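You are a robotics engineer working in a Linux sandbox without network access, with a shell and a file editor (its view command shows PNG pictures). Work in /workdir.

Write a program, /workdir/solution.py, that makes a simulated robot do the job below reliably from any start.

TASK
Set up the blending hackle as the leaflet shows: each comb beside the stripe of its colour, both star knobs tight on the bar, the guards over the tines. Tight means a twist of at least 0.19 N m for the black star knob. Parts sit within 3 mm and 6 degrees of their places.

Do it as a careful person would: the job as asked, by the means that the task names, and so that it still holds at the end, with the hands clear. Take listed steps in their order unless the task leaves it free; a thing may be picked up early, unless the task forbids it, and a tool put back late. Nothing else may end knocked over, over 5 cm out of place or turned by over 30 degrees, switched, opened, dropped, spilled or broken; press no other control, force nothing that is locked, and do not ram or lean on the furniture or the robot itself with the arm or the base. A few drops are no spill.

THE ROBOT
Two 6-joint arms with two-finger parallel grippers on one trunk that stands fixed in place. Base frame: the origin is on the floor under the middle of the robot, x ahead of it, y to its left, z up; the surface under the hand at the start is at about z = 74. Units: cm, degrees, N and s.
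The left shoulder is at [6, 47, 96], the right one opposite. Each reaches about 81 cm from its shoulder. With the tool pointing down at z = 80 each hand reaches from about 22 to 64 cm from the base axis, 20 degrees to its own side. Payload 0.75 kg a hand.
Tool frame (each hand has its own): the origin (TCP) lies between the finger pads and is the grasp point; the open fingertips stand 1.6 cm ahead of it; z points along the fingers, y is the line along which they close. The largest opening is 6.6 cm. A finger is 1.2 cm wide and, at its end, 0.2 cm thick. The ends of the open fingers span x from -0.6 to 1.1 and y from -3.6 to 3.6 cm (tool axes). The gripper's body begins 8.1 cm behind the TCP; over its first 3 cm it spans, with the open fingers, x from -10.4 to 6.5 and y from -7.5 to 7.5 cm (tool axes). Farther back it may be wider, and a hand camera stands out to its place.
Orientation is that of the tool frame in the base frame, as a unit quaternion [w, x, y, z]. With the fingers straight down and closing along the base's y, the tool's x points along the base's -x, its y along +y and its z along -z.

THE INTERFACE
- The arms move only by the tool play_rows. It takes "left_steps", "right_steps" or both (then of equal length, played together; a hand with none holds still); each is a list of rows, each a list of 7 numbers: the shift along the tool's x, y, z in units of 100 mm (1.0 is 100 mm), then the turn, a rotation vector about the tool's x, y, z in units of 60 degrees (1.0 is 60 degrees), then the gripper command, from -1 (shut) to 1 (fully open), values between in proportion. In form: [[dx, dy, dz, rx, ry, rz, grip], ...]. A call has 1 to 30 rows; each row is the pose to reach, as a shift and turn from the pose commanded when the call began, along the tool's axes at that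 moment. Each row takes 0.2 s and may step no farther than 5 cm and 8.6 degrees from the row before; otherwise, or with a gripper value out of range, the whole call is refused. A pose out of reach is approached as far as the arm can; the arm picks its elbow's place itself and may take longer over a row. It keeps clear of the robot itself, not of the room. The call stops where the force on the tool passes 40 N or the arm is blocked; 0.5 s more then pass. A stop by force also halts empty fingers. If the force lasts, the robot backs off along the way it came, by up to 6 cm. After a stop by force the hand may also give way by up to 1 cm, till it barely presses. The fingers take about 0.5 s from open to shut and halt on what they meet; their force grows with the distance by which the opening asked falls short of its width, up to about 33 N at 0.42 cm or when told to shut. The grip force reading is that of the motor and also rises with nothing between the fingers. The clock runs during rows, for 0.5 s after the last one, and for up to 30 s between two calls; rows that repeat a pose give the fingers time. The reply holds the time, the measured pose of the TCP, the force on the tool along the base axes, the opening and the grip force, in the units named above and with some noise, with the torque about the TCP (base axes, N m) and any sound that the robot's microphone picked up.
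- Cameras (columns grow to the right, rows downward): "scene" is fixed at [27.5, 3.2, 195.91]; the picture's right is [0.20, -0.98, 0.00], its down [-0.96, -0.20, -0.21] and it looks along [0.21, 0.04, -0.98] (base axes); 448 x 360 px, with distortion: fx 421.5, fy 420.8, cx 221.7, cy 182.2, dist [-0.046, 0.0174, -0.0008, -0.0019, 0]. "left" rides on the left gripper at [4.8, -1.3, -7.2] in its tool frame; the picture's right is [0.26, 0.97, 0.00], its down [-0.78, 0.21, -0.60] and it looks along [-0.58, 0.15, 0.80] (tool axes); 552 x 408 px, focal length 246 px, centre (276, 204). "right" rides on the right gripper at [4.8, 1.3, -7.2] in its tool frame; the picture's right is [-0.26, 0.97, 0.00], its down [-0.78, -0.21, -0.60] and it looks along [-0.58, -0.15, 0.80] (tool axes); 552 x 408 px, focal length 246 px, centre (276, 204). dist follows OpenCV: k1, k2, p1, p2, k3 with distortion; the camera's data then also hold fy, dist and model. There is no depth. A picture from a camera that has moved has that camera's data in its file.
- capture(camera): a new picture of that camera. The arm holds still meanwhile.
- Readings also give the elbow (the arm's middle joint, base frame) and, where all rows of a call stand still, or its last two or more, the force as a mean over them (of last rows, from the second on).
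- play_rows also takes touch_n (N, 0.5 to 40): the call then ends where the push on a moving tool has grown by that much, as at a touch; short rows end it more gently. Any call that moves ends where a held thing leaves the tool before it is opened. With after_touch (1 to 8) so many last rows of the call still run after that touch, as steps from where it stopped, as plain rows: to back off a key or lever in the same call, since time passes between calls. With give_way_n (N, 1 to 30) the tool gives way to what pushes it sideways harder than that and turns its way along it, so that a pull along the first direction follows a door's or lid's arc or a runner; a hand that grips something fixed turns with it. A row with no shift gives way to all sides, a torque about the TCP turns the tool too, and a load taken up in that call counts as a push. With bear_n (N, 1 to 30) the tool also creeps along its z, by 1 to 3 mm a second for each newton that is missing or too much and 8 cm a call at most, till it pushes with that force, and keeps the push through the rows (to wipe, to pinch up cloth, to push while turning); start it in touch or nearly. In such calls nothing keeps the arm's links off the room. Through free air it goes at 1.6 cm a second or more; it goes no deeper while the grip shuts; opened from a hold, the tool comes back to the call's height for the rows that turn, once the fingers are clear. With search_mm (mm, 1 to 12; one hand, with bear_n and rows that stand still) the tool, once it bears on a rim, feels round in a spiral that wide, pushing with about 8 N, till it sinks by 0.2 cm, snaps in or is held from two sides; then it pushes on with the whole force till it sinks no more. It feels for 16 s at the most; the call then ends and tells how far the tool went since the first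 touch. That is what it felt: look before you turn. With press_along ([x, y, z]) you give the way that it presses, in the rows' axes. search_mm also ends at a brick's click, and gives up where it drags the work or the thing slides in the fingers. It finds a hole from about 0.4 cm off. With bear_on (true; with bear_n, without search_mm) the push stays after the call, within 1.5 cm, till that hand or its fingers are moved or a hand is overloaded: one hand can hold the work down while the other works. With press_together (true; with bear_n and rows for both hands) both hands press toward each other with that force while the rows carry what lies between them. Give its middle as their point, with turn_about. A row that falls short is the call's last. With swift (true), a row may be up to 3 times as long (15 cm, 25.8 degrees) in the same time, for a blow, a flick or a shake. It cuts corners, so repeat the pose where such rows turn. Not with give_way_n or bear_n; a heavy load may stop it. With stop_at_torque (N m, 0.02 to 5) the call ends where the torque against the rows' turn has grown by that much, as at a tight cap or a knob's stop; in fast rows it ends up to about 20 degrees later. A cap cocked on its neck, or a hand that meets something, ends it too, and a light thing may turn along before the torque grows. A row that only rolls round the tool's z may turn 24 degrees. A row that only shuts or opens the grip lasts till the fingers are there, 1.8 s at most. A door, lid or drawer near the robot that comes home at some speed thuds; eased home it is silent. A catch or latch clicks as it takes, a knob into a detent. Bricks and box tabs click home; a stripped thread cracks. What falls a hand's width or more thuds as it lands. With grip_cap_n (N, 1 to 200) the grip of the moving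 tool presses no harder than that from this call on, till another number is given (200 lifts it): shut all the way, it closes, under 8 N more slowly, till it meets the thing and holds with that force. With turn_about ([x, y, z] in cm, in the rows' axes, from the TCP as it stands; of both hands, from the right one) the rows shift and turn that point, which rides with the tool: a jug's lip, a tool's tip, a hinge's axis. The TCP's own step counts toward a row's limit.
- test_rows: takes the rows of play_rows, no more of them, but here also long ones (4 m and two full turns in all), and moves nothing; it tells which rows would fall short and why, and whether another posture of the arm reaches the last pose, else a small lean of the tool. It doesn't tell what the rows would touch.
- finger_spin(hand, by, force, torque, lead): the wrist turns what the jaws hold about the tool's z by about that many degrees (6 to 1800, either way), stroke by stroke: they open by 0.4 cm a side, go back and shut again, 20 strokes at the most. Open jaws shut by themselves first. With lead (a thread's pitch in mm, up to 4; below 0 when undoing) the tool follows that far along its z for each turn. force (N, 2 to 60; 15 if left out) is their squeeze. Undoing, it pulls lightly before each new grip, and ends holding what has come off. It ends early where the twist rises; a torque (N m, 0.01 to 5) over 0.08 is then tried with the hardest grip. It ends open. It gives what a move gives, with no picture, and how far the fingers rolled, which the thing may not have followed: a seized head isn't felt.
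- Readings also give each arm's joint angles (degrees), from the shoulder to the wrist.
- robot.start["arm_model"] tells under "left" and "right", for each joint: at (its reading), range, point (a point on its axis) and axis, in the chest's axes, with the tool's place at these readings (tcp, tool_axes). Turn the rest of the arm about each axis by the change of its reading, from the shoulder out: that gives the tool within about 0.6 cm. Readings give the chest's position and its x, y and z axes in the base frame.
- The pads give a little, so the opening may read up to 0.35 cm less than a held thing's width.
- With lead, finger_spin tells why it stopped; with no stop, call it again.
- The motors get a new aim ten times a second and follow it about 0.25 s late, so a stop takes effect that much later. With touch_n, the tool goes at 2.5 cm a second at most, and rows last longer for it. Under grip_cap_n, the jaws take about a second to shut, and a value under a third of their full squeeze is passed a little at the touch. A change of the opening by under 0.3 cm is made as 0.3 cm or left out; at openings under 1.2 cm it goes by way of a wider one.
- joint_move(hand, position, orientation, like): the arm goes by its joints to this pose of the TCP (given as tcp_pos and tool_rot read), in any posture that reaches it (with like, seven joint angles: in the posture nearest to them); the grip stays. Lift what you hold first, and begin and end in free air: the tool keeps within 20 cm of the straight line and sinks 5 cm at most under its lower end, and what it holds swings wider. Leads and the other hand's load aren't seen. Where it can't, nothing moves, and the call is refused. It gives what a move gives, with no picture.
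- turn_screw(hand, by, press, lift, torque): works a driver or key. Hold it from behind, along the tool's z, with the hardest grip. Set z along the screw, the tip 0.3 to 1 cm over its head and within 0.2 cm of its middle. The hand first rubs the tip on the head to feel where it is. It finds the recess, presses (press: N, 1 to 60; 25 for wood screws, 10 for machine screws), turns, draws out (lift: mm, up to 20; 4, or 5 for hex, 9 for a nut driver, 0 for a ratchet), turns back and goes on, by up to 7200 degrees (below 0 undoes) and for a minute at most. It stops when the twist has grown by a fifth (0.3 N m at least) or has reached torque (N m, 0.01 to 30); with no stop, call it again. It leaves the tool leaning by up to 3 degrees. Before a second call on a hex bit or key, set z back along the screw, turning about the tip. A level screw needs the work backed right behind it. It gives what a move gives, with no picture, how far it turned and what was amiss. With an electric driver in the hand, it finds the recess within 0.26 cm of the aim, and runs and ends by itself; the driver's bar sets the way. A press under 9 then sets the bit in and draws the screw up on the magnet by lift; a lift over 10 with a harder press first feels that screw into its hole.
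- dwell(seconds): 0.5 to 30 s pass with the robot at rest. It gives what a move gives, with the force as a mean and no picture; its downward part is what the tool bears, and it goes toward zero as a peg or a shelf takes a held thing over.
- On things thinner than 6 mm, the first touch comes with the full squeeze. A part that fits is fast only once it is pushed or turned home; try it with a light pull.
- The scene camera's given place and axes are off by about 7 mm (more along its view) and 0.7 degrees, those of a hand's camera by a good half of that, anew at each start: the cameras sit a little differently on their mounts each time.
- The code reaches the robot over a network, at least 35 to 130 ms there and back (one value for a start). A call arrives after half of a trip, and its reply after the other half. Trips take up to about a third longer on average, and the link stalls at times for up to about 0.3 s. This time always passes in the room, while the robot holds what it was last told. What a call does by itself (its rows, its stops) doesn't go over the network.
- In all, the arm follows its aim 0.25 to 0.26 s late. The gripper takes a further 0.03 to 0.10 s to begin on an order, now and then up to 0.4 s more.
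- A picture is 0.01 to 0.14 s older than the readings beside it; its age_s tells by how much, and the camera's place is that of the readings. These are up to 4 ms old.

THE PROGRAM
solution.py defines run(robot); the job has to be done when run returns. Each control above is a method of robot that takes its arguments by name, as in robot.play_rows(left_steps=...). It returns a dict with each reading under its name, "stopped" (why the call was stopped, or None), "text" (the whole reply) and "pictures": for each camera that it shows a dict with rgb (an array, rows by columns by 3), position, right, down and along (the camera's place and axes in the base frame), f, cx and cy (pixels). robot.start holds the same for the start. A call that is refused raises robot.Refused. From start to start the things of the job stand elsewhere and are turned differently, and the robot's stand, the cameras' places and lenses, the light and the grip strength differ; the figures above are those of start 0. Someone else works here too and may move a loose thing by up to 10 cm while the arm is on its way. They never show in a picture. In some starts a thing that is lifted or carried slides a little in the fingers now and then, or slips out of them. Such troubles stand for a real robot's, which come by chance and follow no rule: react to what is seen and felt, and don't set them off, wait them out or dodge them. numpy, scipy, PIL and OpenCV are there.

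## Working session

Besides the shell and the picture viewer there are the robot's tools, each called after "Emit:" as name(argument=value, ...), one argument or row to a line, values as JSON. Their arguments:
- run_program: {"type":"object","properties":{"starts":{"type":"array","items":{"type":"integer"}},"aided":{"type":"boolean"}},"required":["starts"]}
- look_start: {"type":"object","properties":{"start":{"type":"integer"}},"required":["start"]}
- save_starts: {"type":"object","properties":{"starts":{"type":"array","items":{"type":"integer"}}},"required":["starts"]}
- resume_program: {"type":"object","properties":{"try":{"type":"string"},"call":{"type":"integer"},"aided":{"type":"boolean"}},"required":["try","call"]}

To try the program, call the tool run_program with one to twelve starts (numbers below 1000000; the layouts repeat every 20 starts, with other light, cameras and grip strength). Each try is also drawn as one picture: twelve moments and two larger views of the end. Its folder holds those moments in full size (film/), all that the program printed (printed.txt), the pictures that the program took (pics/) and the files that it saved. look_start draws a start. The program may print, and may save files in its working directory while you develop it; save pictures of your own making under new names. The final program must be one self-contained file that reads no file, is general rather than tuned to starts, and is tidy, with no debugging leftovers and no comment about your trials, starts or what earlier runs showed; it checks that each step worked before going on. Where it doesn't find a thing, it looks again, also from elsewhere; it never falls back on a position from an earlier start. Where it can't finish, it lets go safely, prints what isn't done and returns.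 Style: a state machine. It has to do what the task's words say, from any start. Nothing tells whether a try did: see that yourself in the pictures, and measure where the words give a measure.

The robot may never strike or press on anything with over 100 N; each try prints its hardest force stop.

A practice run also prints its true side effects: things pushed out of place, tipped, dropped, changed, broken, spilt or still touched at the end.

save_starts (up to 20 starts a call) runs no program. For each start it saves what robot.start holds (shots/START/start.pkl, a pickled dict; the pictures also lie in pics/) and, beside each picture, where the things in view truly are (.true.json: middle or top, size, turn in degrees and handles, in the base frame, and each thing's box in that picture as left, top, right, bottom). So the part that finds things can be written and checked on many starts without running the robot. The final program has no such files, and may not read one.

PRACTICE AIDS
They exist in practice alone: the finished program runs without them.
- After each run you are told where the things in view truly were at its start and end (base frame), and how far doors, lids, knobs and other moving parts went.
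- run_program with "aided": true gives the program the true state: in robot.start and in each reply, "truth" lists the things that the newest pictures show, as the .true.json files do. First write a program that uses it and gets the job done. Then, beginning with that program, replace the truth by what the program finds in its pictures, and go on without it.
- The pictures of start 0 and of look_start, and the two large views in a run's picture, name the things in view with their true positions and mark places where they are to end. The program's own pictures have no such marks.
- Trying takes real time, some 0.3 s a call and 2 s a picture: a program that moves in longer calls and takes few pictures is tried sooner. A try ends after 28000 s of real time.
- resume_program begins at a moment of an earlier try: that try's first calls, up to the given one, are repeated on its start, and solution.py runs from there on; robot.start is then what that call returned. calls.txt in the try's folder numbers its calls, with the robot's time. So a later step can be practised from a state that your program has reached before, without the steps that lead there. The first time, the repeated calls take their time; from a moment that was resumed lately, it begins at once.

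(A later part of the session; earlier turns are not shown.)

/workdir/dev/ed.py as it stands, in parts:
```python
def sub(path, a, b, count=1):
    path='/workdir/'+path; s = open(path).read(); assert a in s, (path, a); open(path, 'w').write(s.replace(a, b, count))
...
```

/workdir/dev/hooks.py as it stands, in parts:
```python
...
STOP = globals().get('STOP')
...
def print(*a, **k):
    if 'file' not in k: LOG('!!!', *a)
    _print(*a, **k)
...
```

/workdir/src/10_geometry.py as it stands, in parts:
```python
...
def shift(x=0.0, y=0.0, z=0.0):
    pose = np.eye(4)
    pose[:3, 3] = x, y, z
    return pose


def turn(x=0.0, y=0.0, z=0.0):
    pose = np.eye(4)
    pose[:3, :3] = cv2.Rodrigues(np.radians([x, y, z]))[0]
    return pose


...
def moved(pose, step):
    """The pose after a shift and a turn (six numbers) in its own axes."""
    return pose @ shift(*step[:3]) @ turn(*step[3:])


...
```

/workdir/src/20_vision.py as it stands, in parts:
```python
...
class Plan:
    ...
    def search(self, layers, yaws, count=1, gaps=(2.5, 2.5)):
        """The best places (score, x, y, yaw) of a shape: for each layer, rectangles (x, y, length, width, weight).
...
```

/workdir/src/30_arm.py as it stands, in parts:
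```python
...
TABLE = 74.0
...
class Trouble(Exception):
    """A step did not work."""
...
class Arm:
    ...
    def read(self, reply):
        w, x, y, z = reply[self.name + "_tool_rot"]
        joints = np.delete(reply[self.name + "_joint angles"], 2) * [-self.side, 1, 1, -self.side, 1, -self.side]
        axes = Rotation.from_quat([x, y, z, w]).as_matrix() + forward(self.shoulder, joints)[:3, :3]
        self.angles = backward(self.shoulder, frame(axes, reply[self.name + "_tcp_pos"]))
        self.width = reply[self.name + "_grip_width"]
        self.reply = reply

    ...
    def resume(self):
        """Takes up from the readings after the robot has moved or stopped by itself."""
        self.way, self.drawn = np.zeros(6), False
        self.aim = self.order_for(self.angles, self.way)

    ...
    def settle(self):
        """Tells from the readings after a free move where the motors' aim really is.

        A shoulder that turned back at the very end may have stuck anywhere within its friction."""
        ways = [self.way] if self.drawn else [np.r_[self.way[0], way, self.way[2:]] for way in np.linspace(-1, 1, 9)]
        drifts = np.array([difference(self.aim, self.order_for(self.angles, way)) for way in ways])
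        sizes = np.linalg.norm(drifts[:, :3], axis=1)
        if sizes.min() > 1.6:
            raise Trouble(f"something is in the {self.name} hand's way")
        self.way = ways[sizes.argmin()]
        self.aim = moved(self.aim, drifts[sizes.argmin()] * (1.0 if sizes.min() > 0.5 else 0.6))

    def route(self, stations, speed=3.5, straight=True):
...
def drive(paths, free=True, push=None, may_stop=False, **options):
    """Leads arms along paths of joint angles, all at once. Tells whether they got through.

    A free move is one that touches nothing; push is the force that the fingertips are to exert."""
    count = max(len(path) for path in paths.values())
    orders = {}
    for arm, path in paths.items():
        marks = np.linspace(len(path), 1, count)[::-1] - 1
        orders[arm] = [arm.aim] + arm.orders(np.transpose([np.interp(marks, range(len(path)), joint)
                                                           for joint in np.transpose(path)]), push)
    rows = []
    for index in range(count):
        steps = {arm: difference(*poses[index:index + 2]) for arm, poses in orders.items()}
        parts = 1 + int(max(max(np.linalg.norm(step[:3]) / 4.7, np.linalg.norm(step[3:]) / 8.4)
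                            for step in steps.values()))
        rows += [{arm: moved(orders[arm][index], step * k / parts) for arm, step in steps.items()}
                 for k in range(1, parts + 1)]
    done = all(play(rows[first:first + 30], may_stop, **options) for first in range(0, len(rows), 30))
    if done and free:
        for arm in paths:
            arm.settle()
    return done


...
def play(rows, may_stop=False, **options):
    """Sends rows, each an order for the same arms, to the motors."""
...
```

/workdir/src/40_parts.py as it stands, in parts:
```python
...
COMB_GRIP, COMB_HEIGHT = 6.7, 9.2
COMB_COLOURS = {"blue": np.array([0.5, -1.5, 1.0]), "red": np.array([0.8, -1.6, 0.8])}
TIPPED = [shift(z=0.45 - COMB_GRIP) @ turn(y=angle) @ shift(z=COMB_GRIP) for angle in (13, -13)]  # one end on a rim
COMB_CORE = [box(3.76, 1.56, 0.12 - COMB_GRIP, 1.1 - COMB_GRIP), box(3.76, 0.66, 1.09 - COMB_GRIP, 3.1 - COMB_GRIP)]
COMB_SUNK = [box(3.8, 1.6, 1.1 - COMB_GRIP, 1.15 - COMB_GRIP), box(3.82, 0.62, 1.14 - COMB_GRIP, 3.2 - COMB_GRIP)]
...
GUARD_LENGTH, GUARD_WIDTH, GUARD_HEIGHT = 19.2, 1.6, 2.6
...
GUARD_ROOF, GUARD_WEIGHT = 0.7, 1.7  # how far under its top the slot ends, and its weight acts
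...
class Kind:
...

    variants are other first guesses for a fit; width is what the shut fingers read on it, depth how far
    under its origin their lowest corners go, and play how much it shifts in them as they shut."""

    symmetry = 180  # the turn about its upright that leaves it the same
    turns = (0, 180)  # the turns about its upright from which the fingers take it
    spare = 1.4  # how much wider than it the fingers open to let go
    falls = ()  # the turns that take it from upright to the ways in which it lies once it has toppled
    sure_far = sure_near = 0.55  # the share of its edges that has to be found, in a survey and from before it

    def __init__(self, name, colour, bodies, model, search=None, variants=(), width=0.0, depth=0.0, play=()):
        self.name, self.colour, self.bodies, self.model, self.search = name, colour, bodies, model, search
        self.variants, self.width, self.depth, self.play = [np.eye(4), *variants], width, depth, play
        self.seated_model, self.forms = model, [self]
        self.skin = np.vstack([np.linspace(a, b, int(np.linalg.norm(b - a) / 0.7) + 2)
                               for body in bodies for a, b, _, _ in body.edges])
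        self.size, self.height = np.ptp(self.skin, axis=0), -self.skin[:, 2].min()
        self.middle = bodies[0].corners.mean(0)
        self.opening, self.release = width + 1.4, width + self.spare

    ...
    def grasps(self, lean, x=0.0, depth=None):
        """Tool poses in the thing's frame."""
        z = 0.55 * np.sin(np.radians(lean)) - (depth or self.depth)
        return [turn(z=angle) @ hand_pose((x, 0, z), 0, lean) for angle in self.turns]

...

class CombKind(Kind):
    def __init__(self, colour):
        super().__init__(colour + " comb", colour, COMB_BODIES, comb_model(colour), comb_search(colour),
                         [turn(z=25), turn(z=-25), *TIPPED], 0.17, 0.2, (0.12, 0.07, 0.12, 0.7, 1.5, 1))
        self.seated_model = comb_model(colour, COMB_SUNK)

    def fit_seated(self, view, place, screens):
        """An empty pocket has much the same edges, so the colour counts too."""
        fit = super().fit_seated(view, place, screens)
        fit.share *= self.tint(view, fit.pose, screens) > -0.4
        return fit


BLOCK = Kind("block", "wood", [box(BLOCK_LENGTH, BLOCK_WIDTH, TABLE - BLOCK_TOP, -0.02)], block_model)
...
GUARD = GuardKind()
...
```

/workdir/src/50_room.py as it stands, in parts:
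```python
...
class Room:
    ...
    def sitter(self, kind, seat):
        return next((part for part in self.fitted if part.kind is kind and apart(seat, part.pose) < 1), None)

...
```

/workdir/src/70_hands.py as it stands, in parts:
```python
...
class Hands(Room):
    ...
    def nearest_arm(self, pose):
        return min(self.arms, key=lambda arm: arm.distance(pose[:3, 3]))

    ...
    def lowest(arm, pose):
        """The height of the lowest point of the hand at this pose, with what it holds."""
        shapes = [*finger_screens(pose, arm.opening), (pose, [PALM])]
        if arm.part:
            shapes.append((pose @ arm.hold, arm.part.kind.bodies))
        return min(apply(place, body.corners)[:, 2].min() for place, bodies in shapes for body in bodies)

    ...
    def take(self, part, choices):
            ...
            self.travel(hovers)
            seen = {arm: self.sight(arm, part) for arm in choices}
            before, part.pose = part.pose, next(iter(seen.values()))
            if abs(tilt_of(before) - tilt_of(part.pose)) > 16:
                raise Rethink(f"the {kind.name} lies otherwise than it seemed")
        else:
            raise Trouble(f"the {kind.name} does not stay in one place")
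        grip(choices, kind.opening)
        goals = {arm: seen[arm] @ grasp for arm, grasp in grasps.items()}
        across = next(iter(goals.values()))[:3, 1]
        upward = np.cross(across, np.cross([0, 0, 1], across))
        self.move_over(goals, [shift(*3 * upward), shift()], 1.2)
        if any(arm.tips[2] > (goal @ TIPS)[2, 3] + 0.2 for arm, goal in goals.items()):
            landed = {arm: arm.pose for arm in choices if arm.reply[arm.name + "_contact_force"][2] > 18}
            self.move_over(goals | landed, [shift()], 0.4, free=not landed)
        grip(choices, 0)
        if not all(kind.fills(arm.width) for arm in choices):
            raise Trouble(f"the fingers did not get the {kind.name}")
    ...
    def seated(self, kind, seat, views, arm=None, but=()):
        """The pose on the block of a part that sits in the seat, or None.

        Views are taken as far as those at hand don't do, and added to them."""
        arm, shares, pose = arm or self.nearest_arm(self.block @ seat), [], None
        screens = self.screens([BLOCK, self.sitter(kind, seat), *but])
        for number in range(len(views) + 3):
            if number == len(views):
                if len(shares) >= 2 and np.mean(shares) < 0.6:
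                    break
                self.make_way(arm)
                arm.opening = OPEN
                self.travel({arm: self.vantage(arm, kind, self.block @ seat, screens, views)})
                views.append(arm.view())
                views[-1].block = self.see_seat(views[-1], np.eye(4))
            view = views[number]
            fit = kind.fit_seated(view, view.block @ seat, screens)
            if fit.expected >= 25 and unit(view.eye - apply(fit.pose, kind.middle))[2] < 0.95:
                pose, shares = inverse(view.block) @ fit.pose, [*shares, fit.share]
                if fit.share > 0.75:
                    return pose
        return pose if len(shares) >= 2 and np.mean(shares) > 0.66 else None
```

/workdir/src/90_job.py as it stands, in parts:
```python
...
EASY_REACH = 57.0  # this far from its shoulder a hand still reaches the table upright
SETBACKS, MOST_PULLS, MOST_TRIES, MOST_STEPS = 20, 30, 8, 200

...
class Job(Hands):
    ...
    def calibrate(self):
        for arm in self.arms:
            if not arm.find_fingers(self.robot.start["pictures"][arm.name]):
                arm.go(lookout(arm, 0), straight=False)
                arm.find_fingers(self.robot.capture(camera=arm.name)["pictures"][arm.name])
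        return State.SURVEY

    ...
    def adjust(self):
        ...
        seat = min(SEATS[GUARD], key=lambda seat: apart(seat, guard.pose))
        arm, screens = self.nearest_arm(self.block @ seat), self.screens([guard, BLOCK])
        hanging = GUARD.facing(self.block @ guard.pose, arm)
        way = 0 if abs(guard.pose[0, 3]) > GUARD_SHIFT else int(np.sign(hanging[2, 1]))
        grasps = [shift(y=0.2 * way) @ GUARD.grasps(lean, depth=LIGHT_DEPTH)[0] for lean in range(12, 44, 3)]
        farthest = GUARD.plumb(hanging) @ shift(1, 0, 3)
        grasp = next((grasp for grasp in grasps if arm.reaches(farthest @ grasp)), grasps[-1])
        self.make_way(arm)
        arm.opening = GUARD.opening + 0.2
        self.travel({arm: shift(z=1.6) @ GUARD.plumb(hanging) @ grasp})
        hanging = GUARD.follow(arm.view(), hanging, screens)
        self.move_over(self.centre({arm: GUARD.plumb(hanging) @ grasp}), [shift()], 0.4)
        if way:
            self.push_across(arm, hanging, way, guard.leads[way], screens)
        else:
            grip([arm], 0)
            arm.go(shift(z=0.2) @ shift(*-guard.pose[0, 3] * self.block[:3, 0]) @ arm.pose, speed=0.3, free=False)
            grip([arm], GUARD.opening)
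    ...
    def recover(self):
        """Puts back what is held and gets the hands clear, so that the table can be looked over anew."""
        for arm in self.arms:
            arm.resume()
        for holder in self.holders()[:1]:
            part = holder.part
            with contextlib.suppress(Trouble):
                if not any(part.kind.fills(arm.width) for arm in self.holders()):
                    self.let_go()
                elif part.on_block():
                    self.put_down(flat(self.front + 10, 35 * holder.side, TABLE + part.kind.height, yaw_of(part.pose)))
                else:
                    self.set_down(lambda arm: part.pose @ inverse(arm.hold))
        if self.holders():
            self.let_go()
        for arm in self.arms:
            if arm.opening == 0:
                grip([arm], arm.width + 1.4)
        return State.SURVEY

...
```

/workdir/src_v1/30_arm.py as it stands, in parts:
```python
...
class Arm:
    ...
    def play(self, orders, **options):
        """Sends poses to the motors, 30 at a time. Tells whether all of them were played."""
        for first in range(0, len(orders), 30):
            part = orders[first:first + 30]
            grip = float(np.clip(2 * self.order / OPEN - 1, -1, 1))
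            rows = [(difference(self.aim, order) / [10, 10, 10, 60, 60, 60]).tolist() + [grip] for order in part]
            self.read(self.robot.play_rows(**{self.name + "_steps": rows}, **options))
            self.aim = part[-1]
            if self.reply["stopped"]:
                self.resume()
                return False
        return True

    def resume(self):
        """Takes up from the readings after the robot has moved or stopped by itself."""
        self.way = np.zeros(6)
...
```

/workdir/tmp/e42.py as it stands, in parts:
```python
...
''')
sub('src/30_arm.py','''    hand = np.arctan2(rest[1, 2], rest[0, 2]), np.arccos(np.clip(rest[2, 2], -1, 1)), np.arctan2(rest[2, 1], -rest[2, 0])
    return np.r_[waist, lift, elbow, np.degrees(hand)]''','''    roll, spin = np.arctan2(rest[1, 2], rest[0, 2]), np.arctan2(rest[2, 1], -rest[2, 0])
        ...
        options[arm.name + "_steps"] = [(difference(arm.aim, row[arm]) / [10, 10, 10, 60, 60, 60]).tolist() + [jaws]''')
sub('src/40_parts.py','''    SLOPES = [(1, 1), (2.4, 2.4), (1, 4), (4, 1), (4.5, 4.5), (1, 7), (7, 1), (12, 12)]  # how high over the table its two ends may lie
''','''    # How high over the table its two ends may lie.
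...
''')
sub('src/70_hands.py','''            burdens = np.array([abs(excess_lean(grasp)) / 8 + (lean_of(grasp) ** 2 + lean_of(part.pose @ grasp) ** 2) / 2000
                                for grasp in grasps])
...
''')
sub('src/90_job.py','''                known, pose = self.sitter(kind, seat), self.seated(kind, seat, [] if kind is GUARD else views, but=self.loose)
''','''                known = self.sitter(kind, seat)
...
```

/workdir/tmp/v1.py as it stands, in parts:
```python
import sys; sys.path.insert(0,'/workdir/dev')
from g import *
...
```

```bash
cd /workdir && cat > tmp/e1.py <<'E'
import sys; sys.path.insert(0,'/workdir/dev')
from ed import *
sub('src/40_parts.py','''TIPPED = [shift(z=0.45 - COMB_GRIP) @ turn(y=angle) @ shift(z=COMB_GRIP) for angle in (13, -13)]  # one end on a rim
''','')
sub('src/40_parts.py','[turn(z=25), turn(z=-25), *TIPPED]','[turn(z=25), turn(z=-25)]')
sub('src/40_parts.py','''from before it

    def __init__(self, name, colour, bodies, model, search=None''','''from before it
    sure_still = 0.66  # the share for a fitted one to count as still there

    def __init__(self, name, colour, bodies, model, search=None''')
sub('src/40_parts.py','''class CombKind(Kind):
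''','''class CombKind(Kind):
    sure_still = 0.3  # against its neighbours a comb shows few edges

''')
sub('src/70_hands.py','''        Views are taken as far as those at hand don't do, and added to them."""
        arm, shares, pose = arm or self.nearest_arm(self.block @ seat), [], None
        screens = self.screens([BLOCK, self.sitter(kind, seat), *but])
''','''        Views are taken as far as those at hand don't do, and added to them. A fitted part that is hidden stays so."""
        arm, shares, pose = arm or self.nearest_arm(self.block @ seat), [], None
        known = self.sitter(kind, seat)
        screens = self.screens([BLOCK, known, *but])
''')
sub('src/70_hands.py','''        return pose if len(shares) >= 2 and np.mean(shares) > 0.66 else None
''','''        if len(shares) >= 2 and np.mean(shares) > 0.66:
            return pose
        return known.pose if known and np.mean(shares or [1]) > kind.sure_still else None
''')
sub('src/70_hands.py',"A fitted part that is hidden stays so.","A hidden part counts as fitted if it was.") if 0 else None
sub('src/30_arm.py','''    if done and free:
        for arm in paths:
            arm.settle()
    return done
''','''    hindered = [arm.name for arm in paths if done and free and not arm.settle()]
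    if hindered:
        play(rows[:-8:-1], may_stop=True)
        for arm in paths:
            arm.resume()
        raise Trouble(f"something is in the {hindered[0]} hand's way")
    return done
''')
sub('src/30_arm.py','''    A free move is one that touches nothing; push is''','''    A free move is one that touches nothing, and backs off if it does; push is''')
sub('src/30_arm.py','''        """Tells from the readings after a free move where the motors' aim really is.
''','''        """Reckons from the readings after a free move where the motors' aim really is. Tells whether it arrived.
''')
sub('src/30_arm.py','''            raise Trouble(f"something is in the {self.name} hand's way")
        self.way = ways[sizes.argmin()]
        self.aim = moved(self.aim, drifts[sizes.argmin()] * (1.0 if sizes.min() > 0.5 else 0.6))
''','''            return False
        self.way = ways[sizes.argmin()]
        self.aim = moved(self.aim, drifts[sizes.argmin()] * (1.0 if sizes.min() > 0.5 else 0.6))
        return True
''')
sub('src/90_job.py','''        for arm in self.arms:
            arm.resume()
        for holder''','''        for holder''')
sub('src/90_job.py','SETBACKS, MOST_PULLS, MOST_TRIES, MOST_STEPS = 20, 30, 8, 200','SETBACKS, MOST_PULLS, MOST_TRIES, MOST_STEPS = 20, 30, 16, 250')
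sub('src/90_job.py','''        arm.opening = GUARD.opening + 0.2
''','''        arm.opening = min(GUARD_WIDTH + 1 + 2 * GUARD_WEIGHT * abs(hanging[2, 1]), GUARD.opening + 0.2)
''')
E
cat dev/ed.py; python tmp/e1.py; awk 'length>120{print FILENAME": "FNR}' src/*; grep -n "resume()" src/*; awk '/=== BAR/{f=1} /=== KNOB/{f=0} f' runs/040_start405/log.txt | grep -v "see_block\|see_tray\|^      " | sed 's/  */ /g' | cut -c1-200 | grep -B9 -A3 "STOP" | head -70
```

```text
def sub(path, a, b, count=1):
    path='/workdir/'+path; s = open(path).read(); assert a in s, (path, a); open(path, 'w').write(s.replace(a, b, count))
def between(path, a, b, new):
    path='/workdir/'+path; s = open(path).read(); i = s.index(a); j = s.index(b, i) if b else len(s); open(path, 'w').write(s[:i] + new + s[j:])
src/30_arm.py: 301
src/30_arm.py:105:        self.resume()
src/30_arm.py:260:        self.resume()
src/30_arm.py:320:            arm.resume()
src/30_arm.py:342:            arm.resume()
 #271 t442 l rows 20 tip [52.94 13.27 78.87] miss [0.13 0.1 0.12] lean 21 w 3.98 F [1.8, -1.0, 3.6] 
 sight #272r share 0.99 n 165 bar [50.21 0.85 75.11] yaw 79 tilt 1 off [-0.34 0.11 -0.39 -0.53 0.42 0.02]
 sight #273l share 0.94 n 152 bar [50.28 0.41 75. ] yaw 78 tilt 2 off [-0.75 -0.04 -0.51 -1.07 0.85 -0.42]
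 #274 grip r 3.7 -> 3.67 0.0
 #274 grip l 3.7 -> 3.67 0.1
 #275 t445 r rows 7 tip [48.15 -9.62 74.25] miss [ 0.03 -0.08 0.2 ] lean 22 w 3.67 F [-8.2, -6.7, 6.9] 
 #275 t445 l rows 8 tip [52.56 11.02 74.2 ] miss [0.06 0.24 0.31] lean 22 w 3.77 F [-9.0, 6.9, 8.9] 
 #276 t446 r rows 2 tip [48.19 -9.6 74.24] miss [ 0.07 -0.05 0.19] lean 22 w 3.71 F [-9.7, -7.4, 7.5] 
 #276 t446 l rows 2 tip [52.66 11.01 74.19] miss [0.16 0.24 0.3 ] lean 23 w 3.88 F [3.2, 2.0, 15.3] 
#277 STOP play_rows {} clock: 447.3
!!! bar: the left arm was stopped: stopped in row 1 (left hand): the force on the tool passed its limit at 40 N (the readings are from after the stop); the commanded pose is now the measured one
=== RECOVER #277 t447 real 527
 #278 grip l 4.0 -> 4.05 0.1
--
 #307 t499 l rows 13 tip [52.56 12.83 78.87] miss [-0.02 0.03 0.19] lean 22 w 3.94 F [2.2, -1.3, 2.9] 
 sight #308r share 0.93 n 150 bar [50.28 0.93 75.33] yaw 78 tilt 1 off [ 0.2 -0.08 -0.22 -0.32 -1.09 -0.42]
 sight #309l share 0.89 n 150 bar [50.38 0.44 74.92] yaw 78 tilt 4 off [-0.26 -0.28 -0.63 -3.99 0.56 -0.87]
 #310 grip r 3.7 -> 3.67 0.1
 #310 grip l 3.7 -> 3.67 0.0
 #311 t502 r rows 7 tip [48.07 -9.45 74.22] miss [-0.06 -0.03 0.14] lean 23 w 3.71 F [-5.5, -4.8, 6.0] 
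 #311 t502 l rows 7 tip [52.69 10.94 74.3 ] miss [-0.01 0.17 0.51] lean 23 w 3.74 F [-9.7, 7.9, 10.2] 
 #312 t503 r rows 2 tip [48.11 -9.47 74.2 ] miss [-0.01 -0.05 0.12] lean 23 w 3.71 F [-7.2, -4.7, 7.3] 
 #312 t503 l rows 3 tip [52.91 10.87 74.28] miss [0.21 0.1 0.5 ] lean 23 w 3.91 F [-4.8, 6.8, 15.7] 
#313 STOP play_rows {} clock: 504.2
!!! bar: the left arm was stopped: stopped in row 1 (left hand): the force on the tool passed its limit at 45 N (the readings are from after the stop); the commanded pose is now the measured one
=== RECOVER #313 t504 real 578
 #314 grip l 3.7 -> 3.67 0.1
```

```bash
cd /workdir && cat > tmp/b1.py <<'E'
import re,glob
for d in sorted(glob.glob('runs/040_*')+glob.glob('runs/033_*')):
    L=open(d+'/log.txt').read().split('\n'); st=''
    for i,l in enumerate(L):
        if l.startswith('==='): st=l.split()[1]
        if st in('BAR','TOW','STAGE','KNOB','GUARD') and re.search(r'grip (\w) 0.0 ->|STOP play_rows',l):
            h=re.search(r'grip (\w)',l); 
            for hand in ([h[1]] if h else 'lr'):
              for k in range(i-1,i-5,-1):
                m=re.search(r' %s rows \d+ tip \[(.*?)\] miss \[(.*?)\] lean (\d+).* F \[(.*?)\]'%hand,L[k])
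                if m:
                    z=float(m[1].split()[2]); 
                    if z<74.6: print(d[5:8],d[-3:],st,hand,'z %.2f miss %s lean %s Fz %s'%(z,m[2].split()[2],m[3],m[4].split()[2]),l.split('->')[-1] if h else 'STOP')
                    break
E
python tmp/b1.py | column -c 200; grep -n "^TIPS\|^TABLE" src/*
```

```text
src/30_arm.py:12:TABLE = 74.0
src/30_arm.py:14:TIPS = shift(0.47, 0.0, 1.6)bash: column: command not found
```

```bash
cd /workdir && python tmp/b1.py | head -70
```

```text
033 300 STAGE l z 74.57 miss 0.07 lean 13 Fz 3.4  2.46 26.2
033 300 BAR r z 74.24 miss 0.13 lean 22 Fz 4.1  2.27 26.3
033 300 BAR l z 74.30 miss 0.34 lean 22 Fz 9.2  2.27 25.4
033 300 KNOB l z 74.31 miss 0.02 lean 13 Fz 3.6  2.46 26.3
033 301 STAGE l z 74.49 miss 0.08 lean 13 Fz 2.9  2.48 29.3
033 301 BAR r z 74.22 miss 0.08 lean 22 Fz 9.1  2.24 29.2
033 301 BAR l z 74.19 miss 0.39 lean 23 Fz 13.7  2.28 29.6
033 301 KNOB l z 74.23 miss -0.06 lean 12 Fz 4.1  2.48 28.7
033 302 STAGE l z 74.38 miss -0.1 lean 12 Fz 3.8  2.45 33.6
033 302 BAR r z 74.30 miss 0.09 lean 23 Fz 5.6  2.24 33.2
033 302 BAR l z 74.27 miss 0.2 lean 22 Fz 9.8  2.26 33.2
033 302 KNOB l z 74.37 miss 0.03 lean 12 Fz 3.6  2.46 33.2
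033 303 STAGE l z 74.33 miss -0.08 lean 12 Fz 2.7  2.52 33.2
033 303 BAR r z 74.30 miss 0.35 lean 36 Fz 8.6  2.24 33.4
033 303 BAR r z 74.28 miss 0.14 lean 22 Fz 7.0  2.24 32.7
033 303 BAR l z 74.22 miss 0.15 lean 22 Fz 6.2  2.24 32.8
033 303 KNOB l z 74.29 miss -0.02 lean 12 Fz 3.7  2.52 33.6
033 304 STAGE l z 74.24 miss -0.26 lean 12 Fz 3.7  2.43 32.6
033 304 BAR r z 74.23 miss 0.16 lean 22 Fz 8.6  2.24 33.0
033 304 BAR l z 74.16 miss 0.15 lean 22 Fz 9.0  2.24 33.0
033 304 KNOB l z 74.29 miss -0.02 lean 12 Fz 3.1  2.47 33.0
033 304 KNOB r z 74.18 miss -0.07 lean 13 Fz 3.6  2.55 33.0
033 310 BAR l z 74.20 miss 0.12 lean 22 Fz 5.1 STOP
033 310 BAR r z 74.18 miss 0.45 lean 23 Fz 16.8 STOP
033 310 BAR r z 74.26 miss 0.34 lean 23 Fz 14.7  2.28 31.4
033 310 BAR l z 74.18 miss 0.05 lean 22 Fz 7.1  2.25 30.9
033 310 STAGE l z 74.28 miss -0.23 lean 30 Fz 5.6  2.46 30.5
033 310 KNOB l z 74.05 miss -0.2 lean 12 Fz 3.5  2.47 31.4
033 311 STAGE l z 74.38 miss -0.14 lean 12 Fz 3.5  2.48 32.8
033 311 BAR r z 74.13 miss 0.11 lean 22 Fz 6.6  2.24 33.3
033 311 BAR l z 74.23 miss 0.29 lean 22 Fz 11.6  2.24 32.7
033 311 KNOB l z 74.30 miss -0.04 lean 12 Fz 3.4  2.52 32.7
033 312 STAGE l z 74.51 miss 0.02 lean 13 Fz 3.8  2.55 23.7
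033 312 BAR r z 74.15 miss -0.04 lean 12 Fz 8.9  2.24 23.5
033 312 BAR r z 74.27 miss 0.03 lean 22 Fz 5.2  2.24 23.8
033 312 BAR l z 74.12 miss 0.16 lean 22 Fz 8.5  2.24 23.6
033 312 KNOB l z 74.32 miss 0.02 lean 12 Fz 3.3  2.55 24.2
033 313 STAGE l z 74.09 miss -0.25 lean 11 Fz 3.8  2.52 33.4
033 313 BAR r z 74.20 miss 0.07 lean 22 Fz 3.4  2.26 33.1
033 313 BAR l z 74.30 miss 0.2 lean 22 Fz 11.8  2.24 33.4
033 313 KNOB l z 74.52 miss 0.11 lean 12 Fz 3.1  2.52 33.2
033 313 KNOB r z 74.31 miss -0.03 lean 12 Fz 2.9  2.46 33.4
033 314 STAGE l z 74.45 miss 0.01 lean 13 Fz 4.1  2.46 33.4
033 314 BAR r z 74.19 miss 0.2 lean 23 Fz 6.8  2.24 32.6
033 314 BAR l z 74.22 miss -0. lean 22 Fz 5.0  2.24 32.4
033 314 KNOB l z 74.25 miss -0.19 lean 12 Fz 4.5  2.53 33.1
033 315 STAGE l z 74.39 miss -0.08 lean 13 Fz 4.3  2.48 33.2
033 315 BAR r z 74.24 miss 0.12 lean 22 Fz -2.8  2.24 33.2
033 315 BAR l z 74.22 miss 0.32 lean 23 Fz 14.1  2.24 33.6
033 315 KNOB l z 74.27 miss 0. lean 11 Fz 3.5  2.48 32.9
033 317 STAGE l z 74.25 miss -0.24 lean 13 Fz 4.5  2.54 23.6
033 317 BAR r z 74.33 miss 0.25 lean 23 Fz 12.6  2.25 22.8
033 317 BAR l z 74.19 miss 0.08 lean 22 Fz 6.6  2.25 22.9
033 317 KNOB l z 74.26 miss -0.12 lean 12 Fz 3.8  2.48 22.6
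040 400 BAR r z 74.36 miss 0.17 lean 22 Fz 7.6  2.26 30.9
040 400 BAR l z 74.25 miss 0.19 lean 22 Fz 9.5  2.26 31.2
040 400 KNOB l z 74.30 miss 0.01 lean 12 Fz 3.6  2.48 31.4
040 405 STAGE l z 74.40 miss -0.01 lean 12 Fz 3.9  2.55 20.5
040 405 BAR l z 74.19 miss 0.3 lean 23 Fz 15.3 STOP
040 405 BAR r z 74.24 miss 0.19 lean 22 Fz 7.5 STOP
040 405 BAR l z 74.28 miss 0.5 lean 23 Fz 15.7 STOP
040 405 BAR r z 74.20 miss 0.12 lean 23 Fz 7.3 STOP
040 405 BAR r z 74.20 miss 0.09 lean 23 Fz 6.6  2.24 21.0
040 405 BAR l z 74.22 miss 0.38 lean 23 Fz 12.1  2.28 21.3
040 405 KNOB l z 74.48 miss 0.12 lean 12 Fz 3.4  2.48 20.8
040 406 STAGE l z 74.38 miss -0.05 lean 12 Fz 4.5  2.54 27.5
040 406 BAR r z 74.34 miss 0.11 lean 22 Fz 7.5  2.28 27.3
040 406 BAR l z 74.35 miss 0.46 lean 23 Fz -0.8  2.28 27.6
040 406 KNOB l z 74.32 miss 0. lean 12 Fz 3.0  2.48 26.9
040 407 STAGE l z 74.40 miss -0.16 lean 11 Fz 3.4  2.53 32.8
```

```bash
cd /workdir && cat > tmp/e2.py <<'E'
import sys; sys.path.insert(0,'/workdir/dev')
from ed import *
sub('src/30_arm.py','''    A free move is one that touches nothing, and backs off if it does; push is the force that the fingertips are to exert."""''','''    A free move is to touch nothing, and backs off if it does; push is the force that the fingertips are to exert."""''')
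sub('src/70_hands.py','''        goals = {arm: seen[arm] @ grasp for arm, grasp in grasps.items()}
''','''        goals = {arm: shift(z=max(0, TABLE - 0.1 - self.lowest(arm, seen[arm] @ grasp))) @ seen[arm] @ grasp
                 for arm, grasp in grasps.items()}
''')
sub('src/70_hands.py',"and added to them. A fitted part that is hidden stays so.","and added to them. A known part may be hidden.")
E
python tmp/e2.py; awk 'length>120{print FILENAME": "FNR}' src/*; grep -n TIPPED src/* dev/*.py; ./build.sh dev "STOP = lambda j, s: j.setbacks > 9 or max(a.reply['clock'] for a in j.arms) > 2800"; cp -r src src_v8
```

```text
(no output)
```

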